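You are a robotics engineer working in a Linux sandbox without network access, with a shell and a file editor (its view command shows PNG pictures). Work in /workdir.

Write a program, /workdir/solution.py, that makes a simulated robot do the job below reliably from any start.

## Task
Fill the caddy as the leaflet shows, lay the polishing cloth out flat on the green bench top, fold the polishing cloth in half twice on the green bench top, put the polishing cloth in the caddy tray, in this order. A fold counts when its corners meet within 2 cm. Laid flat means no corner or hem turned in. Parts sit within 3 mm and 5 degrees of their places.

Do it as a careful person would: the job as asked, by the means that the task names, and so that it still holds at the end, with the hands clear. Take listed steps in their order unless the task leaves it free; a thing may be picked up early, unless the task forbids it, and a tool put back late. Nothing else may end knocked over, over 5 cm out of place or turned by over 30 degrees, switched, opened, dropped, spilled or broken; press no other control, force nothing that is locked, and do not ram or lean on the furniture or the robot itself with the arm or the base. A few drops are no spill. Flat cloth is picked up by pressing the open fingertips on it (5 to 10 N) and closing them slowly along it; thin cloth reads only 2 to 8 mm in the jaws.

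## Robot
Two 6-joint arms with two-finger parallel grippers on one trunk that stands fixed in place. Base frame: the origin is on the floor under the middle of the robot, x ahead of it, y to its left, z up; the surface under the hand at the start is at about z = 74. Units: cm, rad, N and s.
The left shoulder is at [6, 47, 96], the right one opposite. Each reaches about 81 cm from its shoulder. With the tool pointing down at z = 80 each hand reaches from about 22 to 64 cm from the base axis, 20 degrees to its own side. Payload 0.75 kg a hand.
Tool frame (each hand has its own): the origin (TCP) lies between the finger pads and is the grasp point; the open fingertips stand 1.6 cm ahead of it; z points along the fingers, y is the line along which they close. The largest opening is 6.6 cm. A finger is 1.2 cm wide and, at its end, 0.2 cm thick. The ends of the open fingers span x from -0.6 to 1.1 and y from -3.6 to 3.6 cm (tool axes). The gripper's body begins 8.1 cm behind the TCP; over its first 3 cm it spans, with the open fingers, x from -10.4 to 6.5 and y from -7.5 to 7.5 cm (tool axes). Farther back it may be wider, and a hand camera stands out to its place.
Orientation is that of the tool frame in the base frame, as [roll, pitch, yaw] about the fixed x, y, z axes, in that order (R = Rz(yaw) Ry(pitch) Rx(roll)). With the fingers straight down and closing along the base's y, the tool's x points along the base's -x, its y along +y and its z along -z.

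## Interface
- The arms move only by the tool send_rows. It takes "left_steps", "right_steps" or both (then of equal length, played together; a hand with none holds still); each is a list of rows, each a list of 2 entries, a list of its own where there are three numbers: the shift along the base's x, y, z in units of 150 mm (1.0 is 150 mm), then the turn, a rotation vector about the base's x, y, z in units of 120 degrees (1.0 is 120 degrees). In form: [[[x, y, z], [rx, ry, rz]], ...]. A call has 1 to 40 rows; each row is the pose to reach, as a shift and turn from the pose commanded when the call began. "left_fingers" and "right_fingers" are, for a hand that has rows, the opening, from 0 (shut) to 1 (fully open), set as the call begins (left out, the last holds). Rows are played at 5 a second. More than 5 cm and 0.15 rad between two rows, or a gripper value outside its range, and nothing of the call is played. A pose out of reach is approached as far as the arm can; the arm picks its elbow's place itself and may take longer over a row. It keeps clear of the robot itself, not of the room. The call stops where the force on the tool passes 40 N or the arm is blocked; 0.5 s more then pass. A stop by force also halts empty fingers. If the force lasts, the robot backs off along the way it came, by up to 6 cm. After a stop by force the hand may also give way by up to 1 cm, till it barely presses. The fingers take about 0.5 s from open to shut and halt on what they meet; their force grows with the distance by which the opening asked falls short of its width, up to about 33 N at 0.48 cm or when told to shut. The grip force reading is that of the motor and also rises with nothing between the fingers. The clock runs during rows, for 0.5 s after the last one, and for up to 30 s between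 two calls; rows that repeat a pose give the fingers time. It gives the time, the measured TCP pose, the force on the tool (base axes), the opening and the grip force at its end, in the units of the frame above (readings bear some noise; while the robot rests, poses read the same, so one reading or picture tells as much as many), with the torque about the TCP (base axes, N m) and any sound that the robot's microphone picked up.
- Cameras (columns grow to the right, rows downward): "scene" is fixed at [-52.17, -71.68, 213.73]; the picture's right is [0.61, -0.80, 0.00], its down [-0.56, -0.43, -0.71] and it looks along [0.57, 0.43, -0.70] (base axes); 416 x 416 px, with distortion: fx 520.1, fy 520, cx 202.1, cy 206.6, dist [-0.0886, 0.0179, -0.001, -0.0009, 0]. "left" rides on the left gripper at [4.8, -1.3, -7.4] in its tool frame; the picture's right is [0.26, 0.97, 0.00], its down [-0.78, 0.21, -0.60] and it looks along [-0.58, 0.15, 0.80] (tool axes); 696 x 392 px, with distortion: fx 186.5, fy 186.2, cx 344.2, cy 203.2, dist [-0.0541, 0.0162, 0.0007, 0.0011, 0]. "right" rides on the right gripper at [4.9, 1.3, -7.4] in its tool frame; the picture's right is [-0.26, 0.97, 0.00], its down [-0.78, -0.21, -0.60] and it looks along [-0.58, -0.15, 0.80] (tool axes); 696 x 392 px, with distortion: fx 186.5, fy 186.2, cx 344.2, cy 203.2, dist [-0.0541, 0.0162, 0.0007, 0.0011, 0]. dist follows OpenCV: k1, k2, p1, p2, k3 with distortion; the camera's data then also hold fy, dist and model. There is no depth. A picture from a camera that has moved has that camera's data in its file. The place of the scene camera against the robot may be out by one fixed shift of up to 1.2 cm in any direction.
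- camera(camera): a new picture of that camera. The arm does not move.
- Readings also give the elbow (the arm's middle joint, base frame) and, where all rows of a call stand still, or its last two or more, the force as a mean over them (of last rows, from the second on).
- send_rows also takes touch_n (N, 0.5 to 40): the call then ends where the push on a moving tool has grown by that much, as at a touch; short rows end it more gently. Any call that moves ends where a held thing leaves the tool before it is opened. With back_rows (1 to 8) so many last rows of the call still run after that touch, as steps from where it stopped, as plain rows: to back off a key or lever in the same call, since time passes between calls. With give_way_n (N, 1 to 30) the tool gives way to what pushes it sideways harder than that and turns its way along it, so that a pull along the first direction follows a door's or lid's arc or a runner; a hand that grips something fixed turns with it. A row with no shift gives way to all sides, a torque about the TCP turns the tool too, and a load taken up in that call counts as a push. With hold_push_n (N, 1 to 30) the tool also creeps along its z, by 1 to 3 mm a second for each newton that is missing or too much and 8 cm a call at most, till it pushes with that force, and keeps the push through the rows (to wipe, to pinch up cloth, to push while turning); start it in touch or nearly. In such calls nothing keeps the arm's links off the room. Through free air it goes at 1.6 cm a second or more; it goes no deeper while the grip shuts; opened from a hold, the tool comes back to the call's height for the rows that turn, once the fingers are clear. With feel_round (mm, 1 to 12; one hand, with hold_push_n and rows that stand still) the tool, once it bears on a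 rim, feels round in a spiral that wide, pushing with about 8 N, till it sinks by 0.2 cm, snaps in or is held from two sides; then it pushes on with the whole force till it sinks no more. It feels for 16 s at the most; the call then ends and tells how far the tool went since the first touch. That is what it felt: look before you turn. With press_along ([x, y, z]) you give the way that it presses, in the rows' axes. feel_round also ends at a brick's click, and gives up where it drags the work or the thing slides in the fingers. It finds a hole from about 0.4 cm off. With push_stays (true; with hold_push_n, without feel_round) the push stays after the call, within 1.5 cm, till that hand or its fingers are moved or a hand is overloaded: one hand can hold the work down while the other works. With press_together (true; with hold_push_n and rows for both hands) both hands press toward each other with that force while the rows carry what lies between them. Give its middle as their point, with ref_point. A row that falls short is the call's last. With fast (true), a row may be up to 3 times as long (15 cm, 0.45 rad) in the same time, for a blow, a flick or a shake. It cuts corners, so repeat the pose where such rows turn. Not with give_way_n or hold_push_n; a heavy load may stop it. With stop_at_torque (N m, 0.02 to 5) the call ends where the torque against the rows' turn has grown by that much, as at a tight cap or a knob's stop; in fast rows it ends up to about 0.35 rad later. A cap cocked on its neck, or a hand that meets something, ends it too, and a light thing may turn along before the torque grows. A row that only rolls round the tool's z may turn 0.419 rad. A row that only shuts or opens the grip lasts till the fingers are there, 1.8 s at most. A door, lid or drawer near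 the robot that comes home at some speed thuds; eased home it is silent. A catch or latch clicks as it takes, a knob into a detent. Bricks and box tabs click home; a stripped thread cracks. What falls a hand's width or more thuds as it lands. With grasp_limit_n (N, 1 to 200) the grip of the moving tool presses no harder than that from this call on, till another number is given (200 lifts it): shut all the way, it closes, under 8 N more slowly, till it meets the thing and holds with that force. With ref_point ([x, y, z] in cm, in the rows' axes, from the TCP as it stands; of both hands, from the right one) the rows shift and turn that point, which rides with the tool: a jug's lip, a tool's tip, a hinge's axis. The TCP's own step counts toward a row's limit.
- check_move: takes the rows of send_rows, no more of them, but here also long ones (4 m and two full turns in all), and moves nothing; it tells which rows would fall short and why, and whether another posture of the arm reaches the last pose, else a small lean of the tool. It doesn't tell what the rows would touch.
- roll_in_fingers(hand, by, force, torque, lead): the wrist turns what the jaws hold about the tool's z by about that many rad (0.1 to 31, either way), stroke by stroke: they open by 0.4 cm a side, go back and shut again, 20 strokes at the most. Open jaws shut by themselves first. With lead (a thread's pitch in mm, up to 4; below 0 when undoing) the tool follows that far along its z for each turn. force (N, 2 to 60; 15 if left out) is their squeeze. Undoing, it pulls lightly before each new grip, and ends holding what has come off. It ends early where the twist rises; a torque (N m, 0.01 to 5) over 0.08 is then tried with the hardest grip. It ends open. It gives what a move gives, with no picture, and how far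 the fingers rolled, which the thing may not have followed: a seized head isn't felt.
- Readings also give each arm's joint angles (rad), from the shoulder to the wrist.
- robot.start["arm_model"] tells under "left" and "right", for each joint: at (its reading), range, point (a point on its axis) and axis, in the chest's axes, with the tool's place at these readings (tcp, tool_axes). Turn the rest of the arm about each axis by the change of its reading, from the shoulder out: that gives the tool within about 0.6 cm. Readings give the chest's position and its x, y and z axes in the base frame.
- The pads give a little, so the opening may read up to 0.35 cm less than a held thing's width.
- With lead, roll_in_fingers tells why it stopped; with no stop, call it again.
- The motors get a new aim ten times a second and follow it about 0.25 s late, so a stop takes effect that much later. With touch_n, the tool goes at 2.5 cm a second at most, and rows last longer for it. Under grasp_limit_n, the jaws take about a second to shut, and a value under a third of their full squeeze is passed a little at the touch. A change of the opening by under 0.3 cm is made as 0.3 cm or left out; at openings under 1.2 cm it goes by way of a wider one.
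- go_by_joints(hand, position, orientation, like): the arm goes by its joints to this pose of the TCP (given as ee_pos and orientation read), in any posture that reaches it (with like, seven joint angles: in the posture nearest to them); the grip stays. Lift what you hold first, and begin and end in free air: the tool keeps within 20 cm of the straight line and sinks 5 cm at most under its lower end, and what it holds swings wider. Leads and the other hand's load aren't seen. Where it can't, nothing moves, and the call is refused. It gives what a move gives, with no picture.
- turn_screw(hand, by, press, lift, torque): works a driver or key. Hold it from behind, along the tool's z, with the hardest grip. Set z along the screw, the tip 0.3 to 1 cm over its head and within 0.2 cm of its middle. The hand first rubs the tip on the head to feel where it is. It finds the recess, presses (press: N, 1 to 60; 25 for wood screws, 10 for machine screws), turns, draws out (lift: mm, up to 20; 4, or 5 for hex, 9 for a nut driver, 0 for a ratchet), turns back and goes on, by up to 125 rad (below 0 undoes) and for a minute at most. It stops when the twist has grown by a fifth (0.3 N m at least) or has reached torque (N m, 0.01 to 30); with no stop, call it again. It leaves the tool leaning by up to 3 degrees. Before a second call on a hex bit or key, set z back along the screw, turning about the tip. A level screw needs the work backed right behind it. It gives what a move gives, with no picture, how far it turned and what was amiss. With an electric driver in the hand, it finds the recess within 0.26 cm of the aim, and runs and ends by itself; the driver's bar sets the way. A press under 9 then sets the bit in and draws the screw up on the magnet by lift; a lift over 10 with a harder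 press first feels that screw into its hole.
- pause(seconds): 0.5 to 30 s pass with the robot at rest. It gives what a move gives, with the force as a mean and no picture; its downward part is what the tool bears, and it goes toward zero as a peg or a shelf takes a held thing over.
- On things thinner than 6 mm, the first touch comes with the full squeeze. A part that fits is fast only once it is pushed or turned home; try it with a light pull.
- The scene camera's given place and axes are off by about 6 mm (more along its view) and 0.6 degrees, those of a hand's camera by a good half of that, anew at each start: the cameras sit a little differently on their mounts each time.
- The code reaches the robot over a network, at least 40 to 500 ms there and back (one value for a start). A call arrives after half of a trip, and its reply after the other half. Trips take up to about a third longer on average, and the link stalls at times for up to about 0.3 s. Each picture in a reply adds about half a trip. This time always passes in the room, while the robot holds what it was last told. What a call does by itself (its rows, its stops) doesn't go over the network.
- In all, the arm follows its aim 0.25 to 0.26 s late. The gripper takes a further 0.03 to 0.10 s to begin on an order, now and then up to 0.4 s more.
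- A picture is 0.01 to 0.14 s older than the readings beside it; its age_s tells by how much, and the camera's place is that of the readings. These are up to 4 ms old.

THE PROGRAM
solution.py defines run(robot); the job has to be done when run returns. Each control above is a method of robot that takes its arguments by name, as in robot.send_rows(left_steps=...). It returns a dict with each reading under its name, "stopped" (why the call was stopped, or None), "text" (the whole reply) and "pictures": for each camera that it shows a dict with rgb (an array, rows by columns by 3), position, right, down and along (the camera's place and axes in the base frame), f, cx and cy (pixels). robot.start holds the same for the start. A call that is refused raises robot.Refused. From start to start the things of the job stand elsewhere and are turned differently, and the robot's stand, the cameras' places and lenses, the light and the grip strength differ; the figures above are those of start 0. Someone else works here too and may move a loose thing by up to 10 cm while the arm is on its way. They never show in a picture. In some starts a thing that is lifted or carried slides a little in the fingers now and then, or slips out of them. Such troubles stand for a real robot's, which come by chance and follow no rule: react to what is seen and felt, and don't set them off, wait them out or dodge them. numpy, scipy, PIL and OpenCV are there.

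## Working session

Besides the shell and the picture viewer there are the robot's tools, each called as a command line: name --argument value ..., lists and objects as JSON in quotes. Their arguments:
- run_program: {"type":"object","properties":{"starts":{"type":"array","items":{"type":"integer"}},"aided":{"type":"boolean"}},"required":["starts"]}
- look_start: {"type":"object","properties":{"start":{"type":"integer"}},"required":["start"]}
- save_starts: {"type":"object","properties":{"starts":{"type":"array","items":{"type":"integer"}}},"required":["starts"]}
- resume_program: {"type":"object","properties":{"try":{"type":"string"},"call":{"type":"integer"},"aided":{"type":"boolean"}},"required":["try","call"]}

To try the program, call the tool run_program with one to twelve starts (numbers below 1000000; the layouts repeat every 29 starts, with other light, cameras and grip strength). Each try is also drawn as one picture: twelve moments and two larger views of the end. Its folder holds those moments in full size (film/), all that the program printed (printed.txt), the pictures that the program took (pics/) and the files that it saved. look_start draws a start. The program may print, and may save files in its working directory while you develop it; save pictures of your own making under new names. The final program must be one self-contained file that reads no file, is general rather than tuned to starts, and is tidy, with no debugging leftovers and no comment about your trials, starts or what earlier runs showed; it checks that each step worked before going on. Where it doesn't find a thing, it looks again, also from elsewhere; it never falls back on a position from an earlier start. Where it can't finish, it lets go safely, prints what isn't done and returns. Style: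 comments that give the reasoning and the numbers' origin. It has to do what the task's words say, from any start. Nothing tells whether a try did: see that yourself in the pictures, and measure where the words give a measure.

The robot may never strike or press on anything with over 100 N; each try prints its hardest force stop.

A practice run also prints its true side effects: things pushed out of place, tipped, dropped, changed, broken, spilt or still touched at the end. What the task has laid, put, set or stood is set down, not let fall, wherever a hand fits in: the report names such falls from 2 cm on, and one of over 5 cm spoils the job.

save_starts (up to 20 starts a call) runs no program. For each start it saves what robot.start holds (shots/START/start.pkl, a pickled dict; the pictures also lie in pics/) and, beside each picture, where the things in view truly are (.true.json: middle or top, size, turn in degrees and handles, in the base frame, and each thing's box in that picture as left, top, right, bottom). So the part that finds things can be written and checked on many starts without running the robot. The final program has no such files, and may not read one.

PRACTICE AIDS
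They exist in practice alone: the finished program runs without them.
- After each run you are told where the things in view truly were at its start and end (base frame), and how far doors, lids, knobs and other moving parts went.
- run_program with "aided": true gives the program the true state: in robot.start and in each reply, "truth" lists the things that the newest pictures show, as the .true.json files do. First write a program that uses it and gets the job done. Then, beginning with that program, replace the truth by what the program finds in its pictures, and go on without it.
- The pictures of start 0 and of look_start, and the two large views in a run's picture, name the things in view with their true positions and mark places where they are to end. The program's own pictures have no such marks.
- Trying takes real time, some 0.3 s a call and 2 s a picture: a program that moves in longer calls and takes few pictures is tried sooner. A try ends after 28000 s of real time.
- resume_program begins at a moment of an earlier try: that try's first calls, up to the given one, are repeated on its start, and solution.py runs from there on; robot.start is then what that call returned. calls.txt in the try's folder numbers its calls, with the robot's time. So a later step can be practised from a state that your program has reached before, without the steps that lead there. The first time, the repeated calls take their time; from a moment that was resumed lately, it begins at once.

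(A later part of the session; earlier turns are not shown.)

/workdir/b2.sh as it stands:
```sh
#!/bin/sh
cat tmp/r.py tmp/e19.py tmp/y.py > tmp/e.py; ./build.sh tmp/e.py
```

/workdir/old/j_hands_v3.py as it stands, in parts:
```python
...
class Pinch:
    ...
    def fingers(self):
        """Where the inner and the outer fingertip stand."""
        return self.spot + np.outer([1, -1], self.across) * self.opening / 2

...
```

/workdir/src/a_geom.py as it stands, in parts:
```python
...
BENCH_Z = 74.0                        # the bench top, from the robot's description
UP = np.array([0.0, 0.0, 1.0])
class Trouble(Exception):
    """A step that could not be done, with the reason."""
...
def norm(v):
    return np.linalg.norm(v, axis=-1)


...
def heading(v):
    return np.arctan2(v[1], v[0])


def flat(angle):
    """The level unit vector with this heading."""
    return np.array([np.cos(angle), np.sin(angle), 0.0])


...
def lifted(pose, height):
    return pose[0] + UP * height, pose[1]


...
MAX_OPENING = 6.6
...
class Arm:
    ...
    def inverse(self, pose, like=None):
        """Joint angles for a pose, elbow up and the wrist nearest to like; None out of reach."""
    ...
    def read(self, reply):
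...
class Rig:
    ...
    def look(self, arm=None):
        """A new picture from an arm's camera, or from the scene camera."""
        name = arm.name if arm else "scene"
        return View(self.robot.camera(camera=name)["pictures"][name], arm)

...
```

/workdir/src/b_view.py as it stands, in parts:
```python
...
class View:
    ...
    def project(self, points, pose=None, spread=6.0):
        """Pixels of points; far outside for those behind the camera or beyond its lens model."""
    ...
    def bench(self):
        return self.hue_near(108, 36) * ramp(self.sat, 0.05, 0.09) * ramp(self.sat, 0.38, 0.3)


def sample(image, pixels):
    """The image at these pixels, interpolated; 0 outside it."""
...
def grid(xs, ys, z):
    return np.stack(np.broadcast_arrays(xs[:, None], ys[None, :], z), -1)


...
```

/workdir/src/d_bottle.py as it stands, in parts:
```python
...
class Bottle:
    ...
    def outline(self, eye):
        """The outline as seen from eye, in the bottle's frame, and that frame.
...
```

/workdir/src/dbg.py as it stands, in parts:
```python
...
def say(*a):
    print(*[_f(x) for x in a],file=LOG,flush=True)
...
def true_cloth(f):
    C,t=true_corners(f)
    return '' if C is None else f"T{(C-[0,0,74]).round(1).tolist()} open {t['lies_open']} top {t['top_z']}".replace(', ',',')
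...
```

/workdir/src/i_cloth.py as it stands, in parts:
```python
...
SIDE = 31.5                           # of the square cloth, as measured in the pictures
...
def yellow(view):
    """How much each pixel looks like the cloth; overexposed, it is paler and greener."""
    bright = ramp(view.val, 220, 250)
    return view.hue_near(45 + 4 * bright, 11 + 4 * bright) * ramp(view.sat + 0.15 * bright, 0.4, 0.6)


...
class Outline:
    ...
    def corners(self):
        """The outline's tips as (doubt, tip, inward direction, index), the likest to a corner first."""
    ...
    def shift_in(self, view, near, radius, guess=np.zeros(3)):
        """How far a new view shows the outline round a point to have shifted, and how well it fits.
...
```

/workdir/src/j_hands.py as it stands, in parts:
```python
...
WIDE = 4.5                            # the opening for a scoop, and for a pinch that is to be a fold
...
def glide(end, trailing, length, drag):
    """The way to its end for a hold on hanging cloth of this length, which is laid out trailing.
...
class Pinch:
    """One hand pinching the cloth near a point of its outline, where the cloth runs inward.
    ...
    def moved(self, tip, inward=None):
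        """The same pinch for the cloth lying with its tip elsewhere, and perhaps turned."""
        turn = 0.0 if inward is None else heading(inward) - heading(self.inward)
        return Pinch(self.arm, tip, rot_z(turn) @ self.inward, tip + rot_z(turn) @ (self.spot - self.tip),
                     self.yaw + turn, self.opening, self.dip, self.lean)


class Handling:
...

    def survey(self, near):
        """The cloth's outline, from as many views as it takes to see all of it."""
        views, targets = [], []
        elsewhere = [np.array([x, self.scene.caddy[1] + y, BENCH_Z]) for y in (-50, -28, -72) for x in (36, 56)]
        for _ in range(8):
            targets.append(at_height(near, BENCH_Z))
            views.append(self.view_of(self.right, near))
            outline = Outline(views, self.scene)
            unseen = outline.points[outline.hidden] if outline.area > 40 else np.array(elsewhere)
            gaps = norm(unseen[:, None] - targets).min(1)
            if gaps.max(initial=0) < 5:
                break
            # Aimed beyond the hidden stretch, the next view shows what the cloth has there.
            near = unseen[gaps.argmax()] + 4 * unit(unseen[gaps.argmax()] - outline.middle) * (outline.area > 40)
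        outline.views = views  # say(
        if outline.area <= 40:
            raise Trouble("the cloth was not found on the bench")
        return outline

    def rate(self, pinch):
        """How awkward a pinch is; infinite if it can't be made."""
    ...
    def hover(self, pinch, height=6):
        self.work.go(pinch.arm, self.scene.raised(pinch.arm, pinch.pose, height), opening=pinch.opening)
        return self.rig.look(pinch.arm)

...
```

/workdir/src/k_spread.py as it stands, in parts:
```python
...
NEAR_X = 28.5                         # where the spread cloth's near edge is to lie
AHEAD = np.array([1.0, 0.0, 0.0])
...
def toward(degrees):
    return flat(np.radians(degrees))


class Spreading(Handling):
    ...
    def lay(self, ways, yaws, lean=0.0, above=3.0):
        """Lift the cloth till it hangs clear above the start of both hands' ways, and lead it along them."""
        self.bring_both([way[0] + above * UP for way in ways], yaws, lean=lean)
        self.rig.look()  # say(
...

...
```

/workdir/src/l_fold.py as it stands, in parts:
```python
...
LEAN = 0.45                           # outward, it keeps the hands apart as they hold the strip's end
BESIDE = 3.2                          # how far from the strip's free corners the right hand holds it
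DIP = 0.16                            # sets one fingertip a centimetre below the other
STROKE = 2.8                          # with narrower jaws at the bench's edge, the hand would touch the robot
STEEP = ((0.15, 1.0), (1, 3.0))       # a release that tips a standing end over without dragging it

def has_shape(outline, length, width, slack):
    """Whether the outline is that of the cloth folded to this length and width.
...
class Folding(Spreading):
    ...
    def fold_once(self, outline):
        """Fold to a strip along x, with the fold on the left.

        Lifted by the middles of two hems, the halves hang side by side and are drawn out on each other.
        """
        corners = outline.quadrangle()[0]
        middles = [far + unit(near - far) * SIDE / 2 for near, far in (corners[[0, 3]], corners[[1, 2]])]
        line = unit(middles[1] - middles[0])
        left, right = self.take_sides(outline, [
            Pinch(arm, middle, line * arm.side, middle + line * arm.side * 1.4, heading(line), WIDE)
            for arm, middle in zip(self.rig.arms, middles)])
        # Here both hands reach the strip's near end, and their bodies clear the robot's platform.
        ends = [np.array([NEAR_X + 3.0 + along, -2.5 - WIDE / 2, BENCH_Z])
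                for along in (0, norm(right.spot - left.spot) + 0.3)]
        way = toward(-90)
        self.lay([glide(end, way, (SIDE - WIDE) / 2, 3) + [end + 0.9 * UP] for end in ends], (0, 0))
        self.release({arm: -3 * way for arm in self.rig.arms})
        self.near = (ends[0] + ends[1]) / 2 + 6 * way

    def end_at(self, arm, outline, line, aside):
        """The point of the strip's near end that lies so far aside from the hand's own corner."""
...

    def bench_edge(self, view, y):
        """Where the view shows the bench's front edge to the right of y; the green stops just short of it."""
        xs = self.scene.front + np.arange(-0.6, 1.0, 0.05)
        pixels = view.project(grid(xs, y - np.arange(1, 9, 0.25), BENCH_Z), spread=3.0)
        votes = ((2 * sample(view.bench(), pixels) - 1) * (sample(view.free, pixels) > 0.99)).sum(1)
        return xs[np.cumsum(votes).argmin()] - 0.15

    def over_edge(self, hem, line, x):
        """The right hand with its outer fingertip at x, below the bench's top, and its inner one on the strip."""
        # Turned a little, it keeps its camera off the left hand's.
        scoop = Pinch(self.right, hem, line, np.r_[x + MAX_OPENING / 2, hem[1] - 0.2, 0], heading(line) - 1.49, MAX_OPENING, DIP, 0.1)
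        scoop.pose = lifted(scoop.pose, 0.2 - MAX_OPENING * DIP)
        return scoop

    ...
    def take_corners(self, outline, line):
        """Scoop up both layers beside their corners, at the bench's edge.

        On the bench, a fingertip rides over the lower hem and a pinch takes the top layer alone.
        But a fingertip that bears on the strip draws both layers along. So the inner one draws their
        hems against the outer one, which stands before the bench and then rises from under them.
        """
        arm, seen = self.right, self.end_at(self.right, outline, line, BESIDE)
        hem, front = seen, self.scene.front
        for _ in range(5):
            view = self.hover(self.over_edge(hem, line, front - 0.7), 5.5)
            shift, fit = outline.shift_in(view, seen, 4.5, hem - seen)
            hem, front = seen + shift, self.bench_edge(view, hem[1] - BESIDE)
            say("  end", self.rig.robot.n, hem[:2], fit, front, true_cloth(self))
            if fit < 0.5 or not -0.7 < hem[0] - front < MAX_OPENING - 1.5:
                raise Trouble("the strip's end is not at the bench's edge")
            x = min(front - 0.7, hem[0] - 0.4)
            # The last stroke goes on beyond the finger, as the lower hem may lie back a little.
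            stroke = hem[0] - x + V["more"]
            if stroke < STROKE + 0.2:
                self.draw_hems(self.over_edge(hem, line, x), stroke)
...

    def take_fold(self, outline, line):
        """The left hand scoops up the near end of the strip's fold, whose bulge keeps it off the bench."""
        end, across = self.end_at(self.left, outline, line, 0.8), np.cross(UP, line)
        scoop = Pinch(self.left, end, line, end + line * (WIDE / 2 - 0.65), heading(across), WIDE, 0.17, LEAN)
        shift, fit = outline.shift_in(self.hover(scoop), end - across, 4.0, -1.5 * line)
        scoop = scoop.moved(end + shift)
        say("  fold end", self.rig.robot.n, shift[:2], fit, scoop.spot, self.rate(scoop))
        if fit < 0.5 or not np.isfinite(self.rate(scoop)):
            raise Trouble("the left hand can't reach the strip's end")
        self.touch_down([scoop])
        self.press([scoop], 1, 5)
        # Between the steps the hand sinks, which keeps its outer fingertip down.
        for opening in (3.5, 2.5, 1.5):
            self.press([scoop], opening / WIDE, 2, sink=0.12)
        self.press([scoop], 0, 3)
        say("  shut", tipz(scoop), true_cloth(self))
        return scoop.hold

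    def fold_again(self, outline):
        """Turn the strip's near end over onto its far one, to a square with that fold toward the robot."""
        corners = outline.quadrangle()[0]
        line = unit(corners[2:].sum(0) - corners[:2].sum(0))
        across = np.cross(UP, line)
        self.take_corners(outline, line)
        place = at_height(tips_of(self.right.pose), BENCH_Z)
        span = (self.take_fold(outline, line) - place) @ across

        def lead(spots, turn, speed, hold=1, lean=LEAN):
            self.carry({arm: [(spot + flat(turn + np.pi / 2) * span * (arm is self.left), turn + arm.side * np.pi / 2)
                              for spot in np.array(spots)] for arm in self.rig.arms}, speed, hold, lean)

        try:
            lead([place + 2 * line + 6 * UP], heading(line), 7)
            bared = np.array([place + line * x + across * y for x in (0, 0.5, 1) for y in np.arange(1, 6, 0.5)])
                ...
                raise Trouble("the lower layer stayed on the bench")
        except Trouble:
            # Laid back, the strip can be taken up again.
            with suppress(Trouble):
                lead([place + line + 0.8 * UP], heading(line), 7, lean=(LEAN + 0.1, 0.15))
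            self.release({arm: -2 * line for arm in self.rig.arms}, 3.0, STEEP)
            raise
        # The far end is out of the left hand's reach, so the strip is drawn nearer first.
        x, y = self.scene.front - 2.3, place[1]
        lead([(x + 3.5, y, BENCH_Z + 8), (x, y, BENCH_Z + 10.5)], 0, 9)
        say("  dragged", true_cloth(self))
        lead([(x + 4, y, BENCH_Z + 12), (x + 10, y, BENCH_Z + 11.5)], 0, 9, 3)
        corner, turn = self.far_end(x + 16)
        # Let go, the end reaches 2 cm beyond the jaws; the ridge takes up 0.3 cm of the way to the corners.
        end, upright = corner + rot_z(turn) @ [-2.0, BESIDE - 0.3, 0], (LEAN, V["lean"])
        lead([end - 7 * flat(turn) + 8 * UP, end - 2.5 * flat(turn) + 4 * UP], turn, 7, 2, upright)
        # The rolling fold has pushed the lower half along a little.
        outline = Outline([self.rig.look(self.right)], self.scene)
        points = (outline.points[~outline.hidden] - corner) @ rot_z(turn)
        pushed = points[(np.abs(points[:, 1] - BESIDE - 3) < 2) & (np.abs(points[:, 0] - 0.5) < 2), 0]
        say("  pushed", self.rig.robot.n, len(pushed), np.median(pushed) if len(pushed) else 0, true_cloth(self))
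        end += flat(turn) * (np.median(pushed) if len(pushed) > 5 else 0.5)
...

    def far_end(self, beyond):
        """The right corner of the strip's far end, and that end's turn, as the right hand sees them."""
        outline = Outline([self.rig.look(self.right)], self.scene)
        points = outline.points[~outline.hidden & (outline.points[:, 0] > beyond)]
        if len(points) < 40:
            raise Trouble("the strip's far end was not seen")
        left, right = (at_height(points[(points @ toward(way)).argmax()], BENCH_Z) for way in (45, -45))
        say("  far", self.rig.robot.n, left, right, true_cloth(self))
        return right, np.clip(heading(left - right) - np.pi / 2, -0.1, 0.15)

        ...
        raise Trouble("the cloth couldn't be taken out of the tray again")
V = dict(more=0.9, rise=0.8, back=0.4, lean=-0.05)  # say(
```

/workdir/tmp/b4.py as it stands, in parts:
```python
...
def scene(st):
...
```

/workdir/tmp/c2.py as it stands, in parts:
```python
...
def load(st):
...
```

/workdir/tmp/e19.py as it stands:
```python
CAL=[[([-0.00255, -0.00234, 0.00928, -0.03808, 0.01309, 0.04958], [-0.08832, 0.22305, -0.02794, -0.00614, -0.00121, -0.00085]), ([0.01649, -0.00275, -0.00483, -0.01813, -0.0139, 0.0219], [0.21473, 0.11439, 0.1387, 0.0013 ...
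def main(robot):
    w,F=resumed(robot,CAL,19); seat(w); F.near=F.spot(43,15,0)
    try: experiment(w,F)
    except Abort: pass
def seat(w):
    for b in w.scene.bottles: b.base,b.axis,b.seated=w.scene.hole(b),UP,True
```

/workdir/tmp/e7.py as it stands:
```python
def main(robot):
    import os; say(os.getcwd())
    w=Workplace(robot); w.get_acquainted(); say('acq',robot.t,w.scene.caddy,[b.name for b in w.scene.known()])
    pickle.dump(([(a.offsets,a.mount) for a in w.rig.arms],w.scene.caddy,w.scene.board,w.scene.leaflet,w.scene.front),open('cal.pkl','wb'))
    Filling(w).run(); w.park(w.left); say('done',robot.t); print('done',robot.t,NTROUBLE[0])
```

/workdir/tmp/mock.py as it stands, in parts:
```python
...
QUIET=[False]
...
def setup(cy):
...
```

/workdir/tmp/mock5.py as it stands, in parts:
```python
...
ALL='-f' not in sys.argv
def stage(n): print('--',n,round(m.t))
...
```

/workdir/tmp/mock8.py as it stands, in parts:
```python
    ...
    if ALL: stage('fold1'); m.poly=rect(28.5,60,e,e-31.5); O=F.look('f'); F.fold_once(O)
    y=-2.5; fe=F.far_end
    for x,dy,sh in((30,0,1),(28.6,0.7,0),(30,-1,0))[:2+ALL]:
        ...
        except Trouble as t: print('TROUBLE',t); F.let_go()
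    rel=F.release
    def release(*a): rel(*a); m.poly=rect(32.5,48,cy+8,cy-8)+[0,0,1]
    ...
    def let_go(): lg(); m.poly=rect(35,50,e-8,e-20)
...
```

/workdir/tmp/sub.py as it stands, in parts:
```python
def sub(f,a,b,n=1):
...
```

```bash
cd /workdir; grep -h -i "front" runs/011*/log.txt | head -12 | cut -c1-200; grep -n "front" src/g_work.py tmp/e7.py | cut -c1-200; python3 - <<'EOF'
import pickle,glob
for f in sorted(glob.glob('runs/011*/cal.pkl')):
    c=pickle.load(open(f,'rb')); print(f[5:18],c[1].round(2),c[4])
EOF
cat tmp/e19.py | head -1 | tail -c 200; sed -n 60,129p src/g_work.py
```

```text
tmp/e7.py:4:    pickle.dump(([(a.offsets,a.mount) for a in w.rig.arms],w.scene.caddy,w.scene.board,w.scene.leaflet,w.scene.front),open('cal.pkl','wb'))
011_start103/ [44.14 29.5   0.  ] 24.75
011_start105/ [4.413e+01 1.958e+01 1.000e-02] 24.75
011_start108/ [43.22 18.65 -0.  ] 23.75
011_start110/ [4.430e+01 1.918e+01 1.000e-02] 24.75
011_start114/ [44.85 14.08 -0.  ] 25.25
011_start90/c [ 4.452e+01  1.908e+01 -1.000e-02] 25.25
011_start91/c [43.89 24.22  0.  ] 24.75
011_start95/c [4.405e+01 1.963e+01 1.000e-02] 24.25
8832, 0.22305, -0.02794, -0.00614, -0.00121, -0.00085]), ([0.01649, -0.00275, -0.00483, -0.01813, -0.0139, 0.0219], [0.21473, 0.11439, 0.1387, 0.00138, 0.00067, 0.0002])], [44.1882, 19.6898, 0.0124]]
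            place, score = match_caddy(views)
            if score > enough:
                return place
        raise Trouble("the caddy was not found")

    def get_acquainted(self):
        """Find the caddy, calibrate both arms on it, then find the bottles."""
        self.scene = Scene(self.rig.arms, self.find_caddy())
        calibration = Calibration(self.rig.arms, self.scene.caddy)
        views = self.calibrate(self.left, calibration) + list(self.views(self.left, BOARD_VIEWS))
        self.park(self.left)
        self.calibrate(self.right, calibration)
        self.park(self.right)
        for view in views:
            view.refresh()
        self.find_bottles(views)

    def calibrate(self, arm, calibration):
        views, used = [], 0
        for view in self.views(arm, CADDY_VIEWS[arm.name] * 2):
            views.append(view)
            used += calibration.add(view)
            self.scene.caddy = calibration.place
            if used == len(CADDY_VIEWS[arm.name]):
                break
        if used < 2:
            raise Trouble(f"the {arm.name} camera didn't make out the caddy")
        return views

    def caddy_in(self, view, reaches, spread):
        """The caddy's origin and rotation as this view shows them, and how many edge points fit."""
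        (p, axes), _, count = register(view, self.scene.caddy, reaches, spread, self.scene.known())
        rot = view.pose[1] @ axes.T
        say("  count", count)
        return view.pose[0] - rot @ p, rot, count

    def look_again(self):
        """Find everything anew, after something has turned out not to be where it was."""
        scene = self.scene
        views = list(self.views(self.left, CADDY_VIEWS["left"][:1]))
        scene.caddy = match_caddy(views + [self.rig.look()])[0]
        views += self.views(self.left, CADDY_VIEWS["left"][1:])
        scene.caddy = match_caddy(views)[0]
        for bottle in scene.bottles:
            bottle.base = scene.hole(bottle) if bottle.seated else None
        poses = [self.caddy_in(view, (8, 5, 3, 2.5), (1.0, 0.03)) for view in views]
        places = [[*p[:2], heading(rot[:, 0])] for p, rot, count in poses if count >= 35]
        if not places:
            raise Trouble("the caddy was not found again")
        scene.caddy = np.median(places, axis=0)
        self.find_bottles(views + list(self.views(self.left, BOARD_VIEWS)))

    def find_bottles(self, views):
        """Find the bottles in the views, with more views and farther afield if one is missing."""
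        scene = self.scene
        scene.find_furniture(views)
        for bottle in scene.bottles:
            bottle.base, bottle.axis = scene.hole(bottle), UP
            bottle.seated = bottle.seated and bottle.sits_in_hole(views)
            bottle.base = bottle.base if bottle.seated else None
        for span, least in (((-16, 45), 0.5), ((-42, 60), 0.3)):
            # The white stick is the hardest to tell, so the others are ruled out first.
            missing = sorted((b for b in scene.bottles if b.base is None), key=lambda b: b.colour is None)
            if missing and least < 0.5:
                views = views + list(self.views(self.left, WIDER_VIEWS))
            for bottle in missing:
                if bottle.search(views, np.arange(20, 80, 0.9), scene.caddy[1] + np.arange(*span, 0.9)) < least:
                    bottle.base = None
                else:
                    bottle.straighten()
```

```bash
cd /workdir/tmp; cat > p50.py <<'EOF'
from sub import sub
s=open('../src/l_fold.py').read(); a=s.index('    def bench_edge('); b=s.index('    def over_edge('); open('../src/l_fold.py','w').write(s[:a]+s[b:])
sub('j_hands.py','''    def survey(self, near):''','''    def see_front(self, views):
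        """Measure the bench's front edge again, where the cloth is folded; the green begins 0.35 cm behind it."""
        xs = self.scene.front + np.arange(-1.2, 1.9, 0.05)
        green = bare = np.zeros(len(xs))
        for view in views:
            pixels = view.project(grid(xs, np.arange(-28, -8, 0.25), BENCH_Z), spread=3.0)
            seen = ((sample(view.free, pixels) > 0.99) & (sample(yellow(view), pixels) < 0.2)).all(0)
            green, bare = green + sample(view.bench(), pixels) @ seen, bare + seen.sum()
        if bare[0] > 12 and green[-1] - green[0] > 0.5 * bare[0]:
            self.scene.front = xs[np.cumsum(green - (green[0] + green[-1]) / 2).argmin()] - 0.35
        say("  front", self.scene.front, bare[0], green[0], green[-1])

    def survey(self, near):''')
sub('j_hands.py','''            raise Trouble("the cloth was not found on the bench")
''','''            raise Trouble("the cloth was not found on the bench")
        self.see_front(views)
''')
sub('l_fold.py','''        hem, front = seen, self.scene.front
''','''        hem = seen
''')
sub('l_fold.py','''self.over_edge(hem, line, front - 0.7), 5.5)
''','''self.over_edge(hem, line, self.scene.front - 0.7), 5.5)
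            self.see_front([view])
''')
sub('l_fold.py','seen + shift, self.bench_edge(view, hem[1] - BESIDE)','seen + shift, self.scene.front')
sub('l_fold.py','''        # Here both hands reach the strip's near end, and their bodies clear the robot's platform.
        ends = [np.array([NEAR_X + 3.0 + along, -2.5 - WIDE / 2, BENCH_Z])
                for along in (0, norm(right.spot - left.spot) + 0.3)]
        way = toward(-90)
        self.lay([glide(end, way, (SIDE - WIDE) / 2, 3) + [end + 0.9 * UP] for end in ends], (0, 0))
''','''        # It is laid askew, so that its free near corners come to the bench's edge and its fold doesn't.
        line, way = toward(-SKEW), toward(-90 - SKEW)
        ends = [[self.scene.front + 3.2, -1.5, BENCH_Z] + way * WIDE / 2 + line * (1.4 + along)
                for along in (0, norm(right.spot - left.spot) + 0.3)]
        self.lay([glide(end, way, (SIDE - WIDE) / 2, 3) + [end + 0.9 * UP] for end in ends], [heading(line)] * 2)
''')
sub('l_fold.py','STEEP = (','SKEW = 9                              # degrees by which the strip points to the right\nSTEEP = (')
EOF
cat sub.py; python3 p50.py; cd ..; ./b2.sh; cd tmp; python3 - <<'EOF'
s=open('mock8.py').read()
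a=s.index("    y=-2.5; fe"); b=s.index("    rel=F.release")
s=s[:a]+'''    y=-2.5; fe=F.far_end; dh=F.draw_hems
    def skew(x,y,deg,l=31.5): u,v=toward(-deg),toward(-90-deg); S=np.array([x,y,74.1]); return np.array([S,S+15.3*v,S+15.3*v+l*u,S+l*u])
    def draw(sc,st): dh(sc,st); m.poly=m.poly-[min(st,2.8)-.7,0,0]
    F.draw_hems=draw
    for x,dy,deg,sh in((28,0,9,1),(29.6,0.7,12,0),(27.6,-1,6,0))[:2+ALL]:
        def far_end(b):
            m.poly=skew(34,y+dy,deg-3,15.5); return fe(b)
        F.far_end=far_end; dev.shows_cloth=lambda *a:sh
        stage('fold2'); m.poly=skew(x,-1.5+dy,deg); O=F.look('1'); print(has_shape(O,SIDE,SIDE/2,0))
        try: F.fold_again(O)
        except Trouble as t: print('TROUBLE',t); F.let_go()
'''+s[b:]
open('mock8.py','w').write(s)
EOF
grep -n "def grid" -A4 ../src/b_view.py; python3 mock8.py 14 2>&1 | cut -c1-200 | head -50
```

```text
def sub(f,a,b,n=1):
    f='/workdir/src/'+f; s=open(f).read(); assert s.count(a)>=1,(f,a); open(f,'w').write(s.replace(a,b) if n==0 else s.replace(a,b,n))
113:def grid(xs, ys, z):
114-    return np.stack(np.broadcast_arrays(xs[:, None], ys[None, :], z), -1)
115-
116-
117-def edge_normals(view, points, tangents, outward, pose=None):
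===== 14
-- fold1 4
-- fold2 51
True
  MOCK gap right 0.2 [ 27.15 -13.69  76.56]
  MOCK gap right 0.2 [ 27.15 -13.69  75.21]
  MOCK gap right 0.2 [ 27.15 -13.69  75.21]
  MOCK gap right 0.2 [ 27.15 -13.69  75.21]
  MOCK gap right 0.3 [ 27.1  -13.66  75.45]
TROUBLE the left hand can't reach the strip's end
-- fold2 100
True
TROUBLE the cloth is out of reach
-- fold2 124
True
  MOCK gap right 0.4 [ 27.14 -14.75  76.56]
  MOCK gap right 0.4 [ 27.14 -14.75  75.21]
  MOCK gap right 0.4 [ 27.14 -14.75  75.21]
  MOCK gap right 0.4 [ 27.14 -14.75  75.21]
  MOCK gap right 0.5 [ 27.1  -14.71  75.45]
  MOCK gap right 0.4 [ 27.14 -14.75  76.56]
  MOCK gap right 0.4 [ 27.14 -14.75  75.21]
  MOCK gap right 0.4 [ 27.14 -14.75  75.21]
  MOCK gap right 0.4 [ 27.14 -14.75  75.21]
  MOCK gap right 0.5 [ 27.1  -14.71  75.45]
TROUBLE the left hand can't reach the strip's end
-- tray 184
-- tray 227
-- clear 271
-- clear 305
-- end 338
```

```bash
cd /workdir/tmp; python3 mock8.py 14 -v -f 2>&1 | cut -c1-170 | grep -E "end|front|TROUBLE" | head; cat > t1.py <<'EOF'
from mock import *
QUIET[0]=True
m,w,F=setup(19); a=w.right
for y in (-13,-15,-17):
  for deg in (0,6,12):
    for lean in (0,.1,.25):
        p=Pinch(a,np.array([26,y,74.]),toward(-deg),np.array([27.4,y,74.]),-np.radians(deg)-1.49,6.6,.16,lean); q=a.inverse(lifted(p.pose,-.85)); print(y,deg,lean,q.round(2),p.tilt)
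print(a.limits)
EOF
python3 t1.py
```

```text
  front 24.8 11.0 11.0 10.23
  front 24.8 50.0 50.0 49.33
  end 8 [25.97, -13.45] 0.9399999976158142 24.8 T[[28.0,-1.5,0.1],[25.6,-16.6,0.1],[56.7,-21.5,0.1],[59.1,-6.4,0.1]] open 1 top 74
  fold end 23 [-2.08, -0.17] 0.9599999785423279 [27.3, -2.65, 74.2] inf
TROUBLE the left hand can't reach the strip's end
  front 24.8 23.0 23.0 22.4
  front 24.8 72.0 72.0 71.59
  end 36 [27.04, -12.67] 0.9599999785423279 24.8 T[[29.6,-0.8,0.1],[26.4,-15.8,0.1],[57.2,-22.3,0.1],[60.4,-7.3,0.1]] open 1 top 74
TROUBLE the cloth is out of reach
  front 24.8 23.0 23.0 23.0
-13 0 0 [ 1.08  0.52  1.98 -0.25  0.57  2.77] 0.0
-13 0 0.1 [ 1.05  0.49  2.04 -0.18  0.44  2.69] 0.1
-13 0 0.25 [1.   0.46 2.13 0.1  0.26 2.38] 0.25
-13 6 0 [ 1.08  0.52  1.97 -0.26  0.59  2.89] 0.0
-13 6 0.1 [ 1.06  0.5   2.03 -0.21  0.46  2.83] 0.1
-13 6 0.25 [ 1.02  0.46  2.13 -0.04  0.25  2.63] 0.25
-13 12 0 [ 1.06  0.49  2.05 -0.23  0.42  2.96] 0.14
-13 12 0.1 [ 1.06  0.48  2.07 -0.22  0.38  2.94] 0.17
-13 12 0.25 [ 1.04  0.46  2.13 -0.18  0.26  2.88] 0.25
-15 0 0 [ 1.05  0.48  2.05 -0.26  0.53  2.77] 0.0
-15 0 0.1 [ 1.02  0.46  2.11 -0.18  0.4   2.66] 0.1
-15 0 0.25 [0.97 0.43 2.2  0.16 0.22 2.29] 0.25
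-15 6 0 [ 1.06  0.49  2.04 -0.27  0.55  2.88] 0.0
-15 6 0.1 [ 1.03  0.46  2.1  -0.22  0.42  2.82] 0.1
-15 6 0.25 [ 0.99  0.43  2.2  -0.    0.22  2.57] 0.25
-15 12 0 [ 1.05  0.47  2.07 -0.26  0.48  2.97] 0.07
-15 12 0.1 [ 1.04  0.47  2.09 -0.26  0.44  2.96] 0.1
-15 12 0.25 [ 1.01  0.43  2.19 -0.16  0.22  2.84] 0.25
-17 0 0 [ 1.02  0.45  2.12 -0.28  0.49  2.75] 0.0
-17 0 0.1 [ 0.99  0.43  2.18 -0.18  0.36  2.64] 0.1
-17 0 0.25 [0.94 0.4  2.26 0.24 0.19 2.17] 0.25
-17 6 0 [ 1.03  0.46  2.11 -0.29  0.51  2.87] 0.0
-17 6 0.1 [ 1.    0.43  2.17 -0.23  0.38  2.8 ] 0.1
-17 6 0.25 [0.96 0.4  2.26 0.05 0.18 2.48] 0.25
-17 12 0 [ 1.02  0.44  2.14 -0.28  0.44  2.96] 0.07
-17 12 0.1 [ 1.01  0.44  2.16 -0.27  0.4   2.95] 0.1
-17 12 0.25 [ 0.97  0.4   2.26 -0.14  0.19  2.79] 0.25
[[-3.05  3.05]
 [-1.82  1.22]
 [ 0.03  3.11]
 [-3.05  3.05]
 [-1.83  2.2 ]
 [-3.05  3.05]]
```

```bash
cd /workdir/tmp; cat > p51.py <<'EOF'
from sub import sub
f='l_fold.py'
sub(f,'def over_edge(self, hem, line, x):','def over_edge(self, hem, x):')
sub(f,'self.over_edge(hem, line, ','self.over_edge(hem, ',0)
sub(f,'''        # Turned a little, it keeps its camera off the left hand's.
        scoop = Pinch(self.right, hem, line, np.r_[x + MAX_OPENING / 2, hem[1] - 0.2, 0], heading(line) - 1.49, MAX_OPENING, DIP, 0.1)''',
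'''        # Square to the edge but for 5 degrees, which keep the wrist within its range.
        scoop = Pinch(self.right, hem, AHEAD, np.r_[x + MAX_OPENING / 2, hem[1] + 0.2, 0], -1.48, MAX_OPENING, DIP, 0.1)''')
sub(f,'''        end, across = self.end_at(self.left, outline, line, 0.8), np.cross(UP, line)
        scoop = Pinch(self.left, end, line, end + line * (WIDE / 2 - 0.65), heading(across), WIDE, 0.17, LEAN)
        shift, fit = outline.shift_in(self.hover(scoop), end - across, 4.0, -1.5 * line)
        scoop = scoop.moved(end + shift)
''','''        seen = self.end_at(self.left, outline, line, 0.8)
        end = seen + shift
        scoop = Pinch(self.left, end, AHEAD, end + AHEAD * (WIDE / 2 - 0.65), np.pi / 2, WIDE, 0.17, LEAN)
        shift, fit = outline.shift_in(self.hover(scoop), seen - np.cross(UP, line), 4.0, shift)
        scoop = scoop.moved(seen + shift)
''')
sub(f,'def take_fold(self, outline, line):','def take_fold(self, outline, line, shift):')
sub(f,'''        if fit < 0.5 or not np.isfinite(self.rate(scoop)):
            raise Trouble("the left hand can't reach the strip's end")''','''        if fit < 0.5 or scoop.fingers[1, 0] < self.scene.front - 0.4:
            raise Trouble("the left hand can't reach the strip's end")''')
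sub(f,'''        self.take_corners(outline, line)
''','''        self.take_corners(outline, line)
        drawn = min(self.scene.front - 1 - corners[1, 0], 0) * 0.7 * AHEAD        # the fold follows in part
''')
sub(f,'self.take_fold(outline, line) - place','self.take_fold(outline, line, drawn) - place')
sub(f,'''        x, y = self.scene.front - 2.3, place[1]
        lead([(x + 3.5, y, BENCH_Z + 8), (x, y, BENCH_Z + 10.5)], 0, 9)
        say("  dragged", true_cloth(self))
        lead([(x + 4, y, BENCH_Z + 12), (x + 10, y, BENCH_Z + 11.5)], 0, 9, 3)
        corner, turn = self.far_end(x + 16)
''','''        back = place + line * (self.scene.front - 2.6 - place[0])
        lead([back + 3 * line + 8.5 * UP, back + 11.3 * UP], heading(line), 9)
        say("  dragged", true_cloth(self))
        lead([back + 4 * line + 12.5 * UP, back + 9.5 * line + 11.5 * UP], heading(line), 9, 3)
        corner, turn = self.far_end(back + 15 * line, line)
''')
sub(f,'def far_end(self, beyond):','def far_end(self, beyond, line):')
sub(f,'(outline.points[:, 0] > beyond)]','((outline.points - beyond) @ line > 0)]')
sub(f,'(points @ toward(way)).argmax()], BENCH_Z) for way in (45, -45))','(points @ flat(heading(line) + way)).argmax()], BENCH_Z) for way in (0.8, -0.8))')
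sub(f,'np.clip(heading(left - right) - np.pi / 2, -0.1, 0.15)','np.clip(heading(left - right) - np.pi / 2, heading(line) - 0.13, heading(line) + 0.13)')
sub(f,'back=0.4, lean=-0.05','back=0.4, lean=0.15')
sub(f,'self.scene.front + 3.2, -1.5','self.scene.front + 3.5, -1.5')
EOF
python3 p51.py; cd ..; ./b2.sh; cd tmp; sed -i 's/def far_end(b):/def far_end(*b):/; s/return fe(b)/return fe(*b)/; s/((28,0,9,1),(29.6,0.7,12,0),(27.6,-1,6,0))/((28.3,0,9,1),(29.6,0.7,12,0),(27.8,-1,6,0))/; s/skew(34,y+dy,deg-3,15.5)/skew(36,y+dy-.5,deg,15.5)/; s/\[min(st,2.8)-.7,0,0\]/[.7*(min(st,2.8)-.7),0,0]/' mock8.py;  python3 mock8.py 14 2>&1 | cut -c1-200 | grep -v "gap right 0.[2-9]" | head -50
```

```text
===== 14
-- fold1 4
-- fold2 51
True
  MOCK gap right 0.1 [ 27.14 -13.35  75.75]
  MOCK gap right 0.1 [ 27.14 -13.35  75.21]
  MOCK gap right 0.1 [ 27.14 -13.35  75.21]
  MOCK gap right 0.1 [ 27.14 -13.35  75.75]
  MOCK gap right 0.1 [ 27.14 -13.35  75.21]
  MOCK gap right 0.1 [ 27.14 -13.35  75.21]
  MOCK gap left 0.8 [27.41 -2.11 77.36]
  MOCK gap left 0.6 [27.41 -2.11 76.19]
  MOCK hands 1.8 [27.41 -2.11 76.19]
  MOCK gap left 0.6 [27.41 -2.11 76.01]
  MOCK hands 1.8 [27.41 -2.11 76.01]
  MOCK gap left 0.6 [27.41 -2.11 75.97]
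  MOCK hands 1.8 [27.41 -2.11 75.97]
  MOCK gap left 0.6 [27.41 -2.11 75.89]
  MOCK hands 1.8 [27.41 -2.11 75.89]
  MOCK gap left 0.6 [27.41 -2.11 75.77]
  MOCK hands 1.9 [27.41 -2.11 75.77]
  MOCK gap left 0.6 [27.41 -2.11 75.77]
  MOCK hands 1.9 [27.41 -2.11 75.77]
  MOCK gap left 0.6 [27.43 -2.11 75.81]
  MOCK hands 2.0 [ 27.49 -13.76  77.55]
  MOCK straight right 1.2 [ 28.06 -14.27  79.2 ] [0.98 0.31 2.27 0.   0.12 2.57]
  MOCK gap left 0.9 [29.9  -1.91 76.16]
  MOCK gap left 0.9 [29.9  -1.91 76.16]
TROUBLE the lower layer stayed on the bench
-- fold2 130
True
  MOCK gap right 0.1 [ 27.14 -12.28  75.75]
  MOCK gap right 0.1 [ 27.14 -12.28  75.21]
  MOCK gap right 0.1 [ 27.14 -12.28  75.21]
  MOCK gap right 0.1 [ 27.14 -12.28  75.75]
  MOCK gap right 0.1 [ 27.14 -12.28  75.21]
  MOCK gap right 0.1 [ 27.14 -12.28  75.21]
  MOCK hands 1.7 [28.09 -1.32 77.36]
  MOCK hands 1.5 [28.09 -1.32 76.19]
  MOCK hands 1.5 [28.09 -1.32 76.01]
  MOCK hands 1.5 [28.09 -1.32 75.97]
  MOCK hands 1.6 [28.09 -1.32 75.85]
  MOCK hands 1.6 [28.09 -1.32 75.77]
  MOCK hands 1.6 [28.09 -1.32 75.77]
  MOCK hands 1.7 [ 27.48 -12.73  77.55]
  MOCK straight right 1.3 [ 28.05 -13.29  79.19] [0.99 0.33 2.23 0.   0.13 2.6 ]
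  MOCK hands 0.7 [ 43.91 -16.73  79.58]
  MOCK hands 0.6 [ 44.31 -16.8   79.15]
  MOCK hands 1.2 [48.34 -5.67 76.06]
  MOCK hands 1.2 [ 46.43 -17.24  76.28]
```

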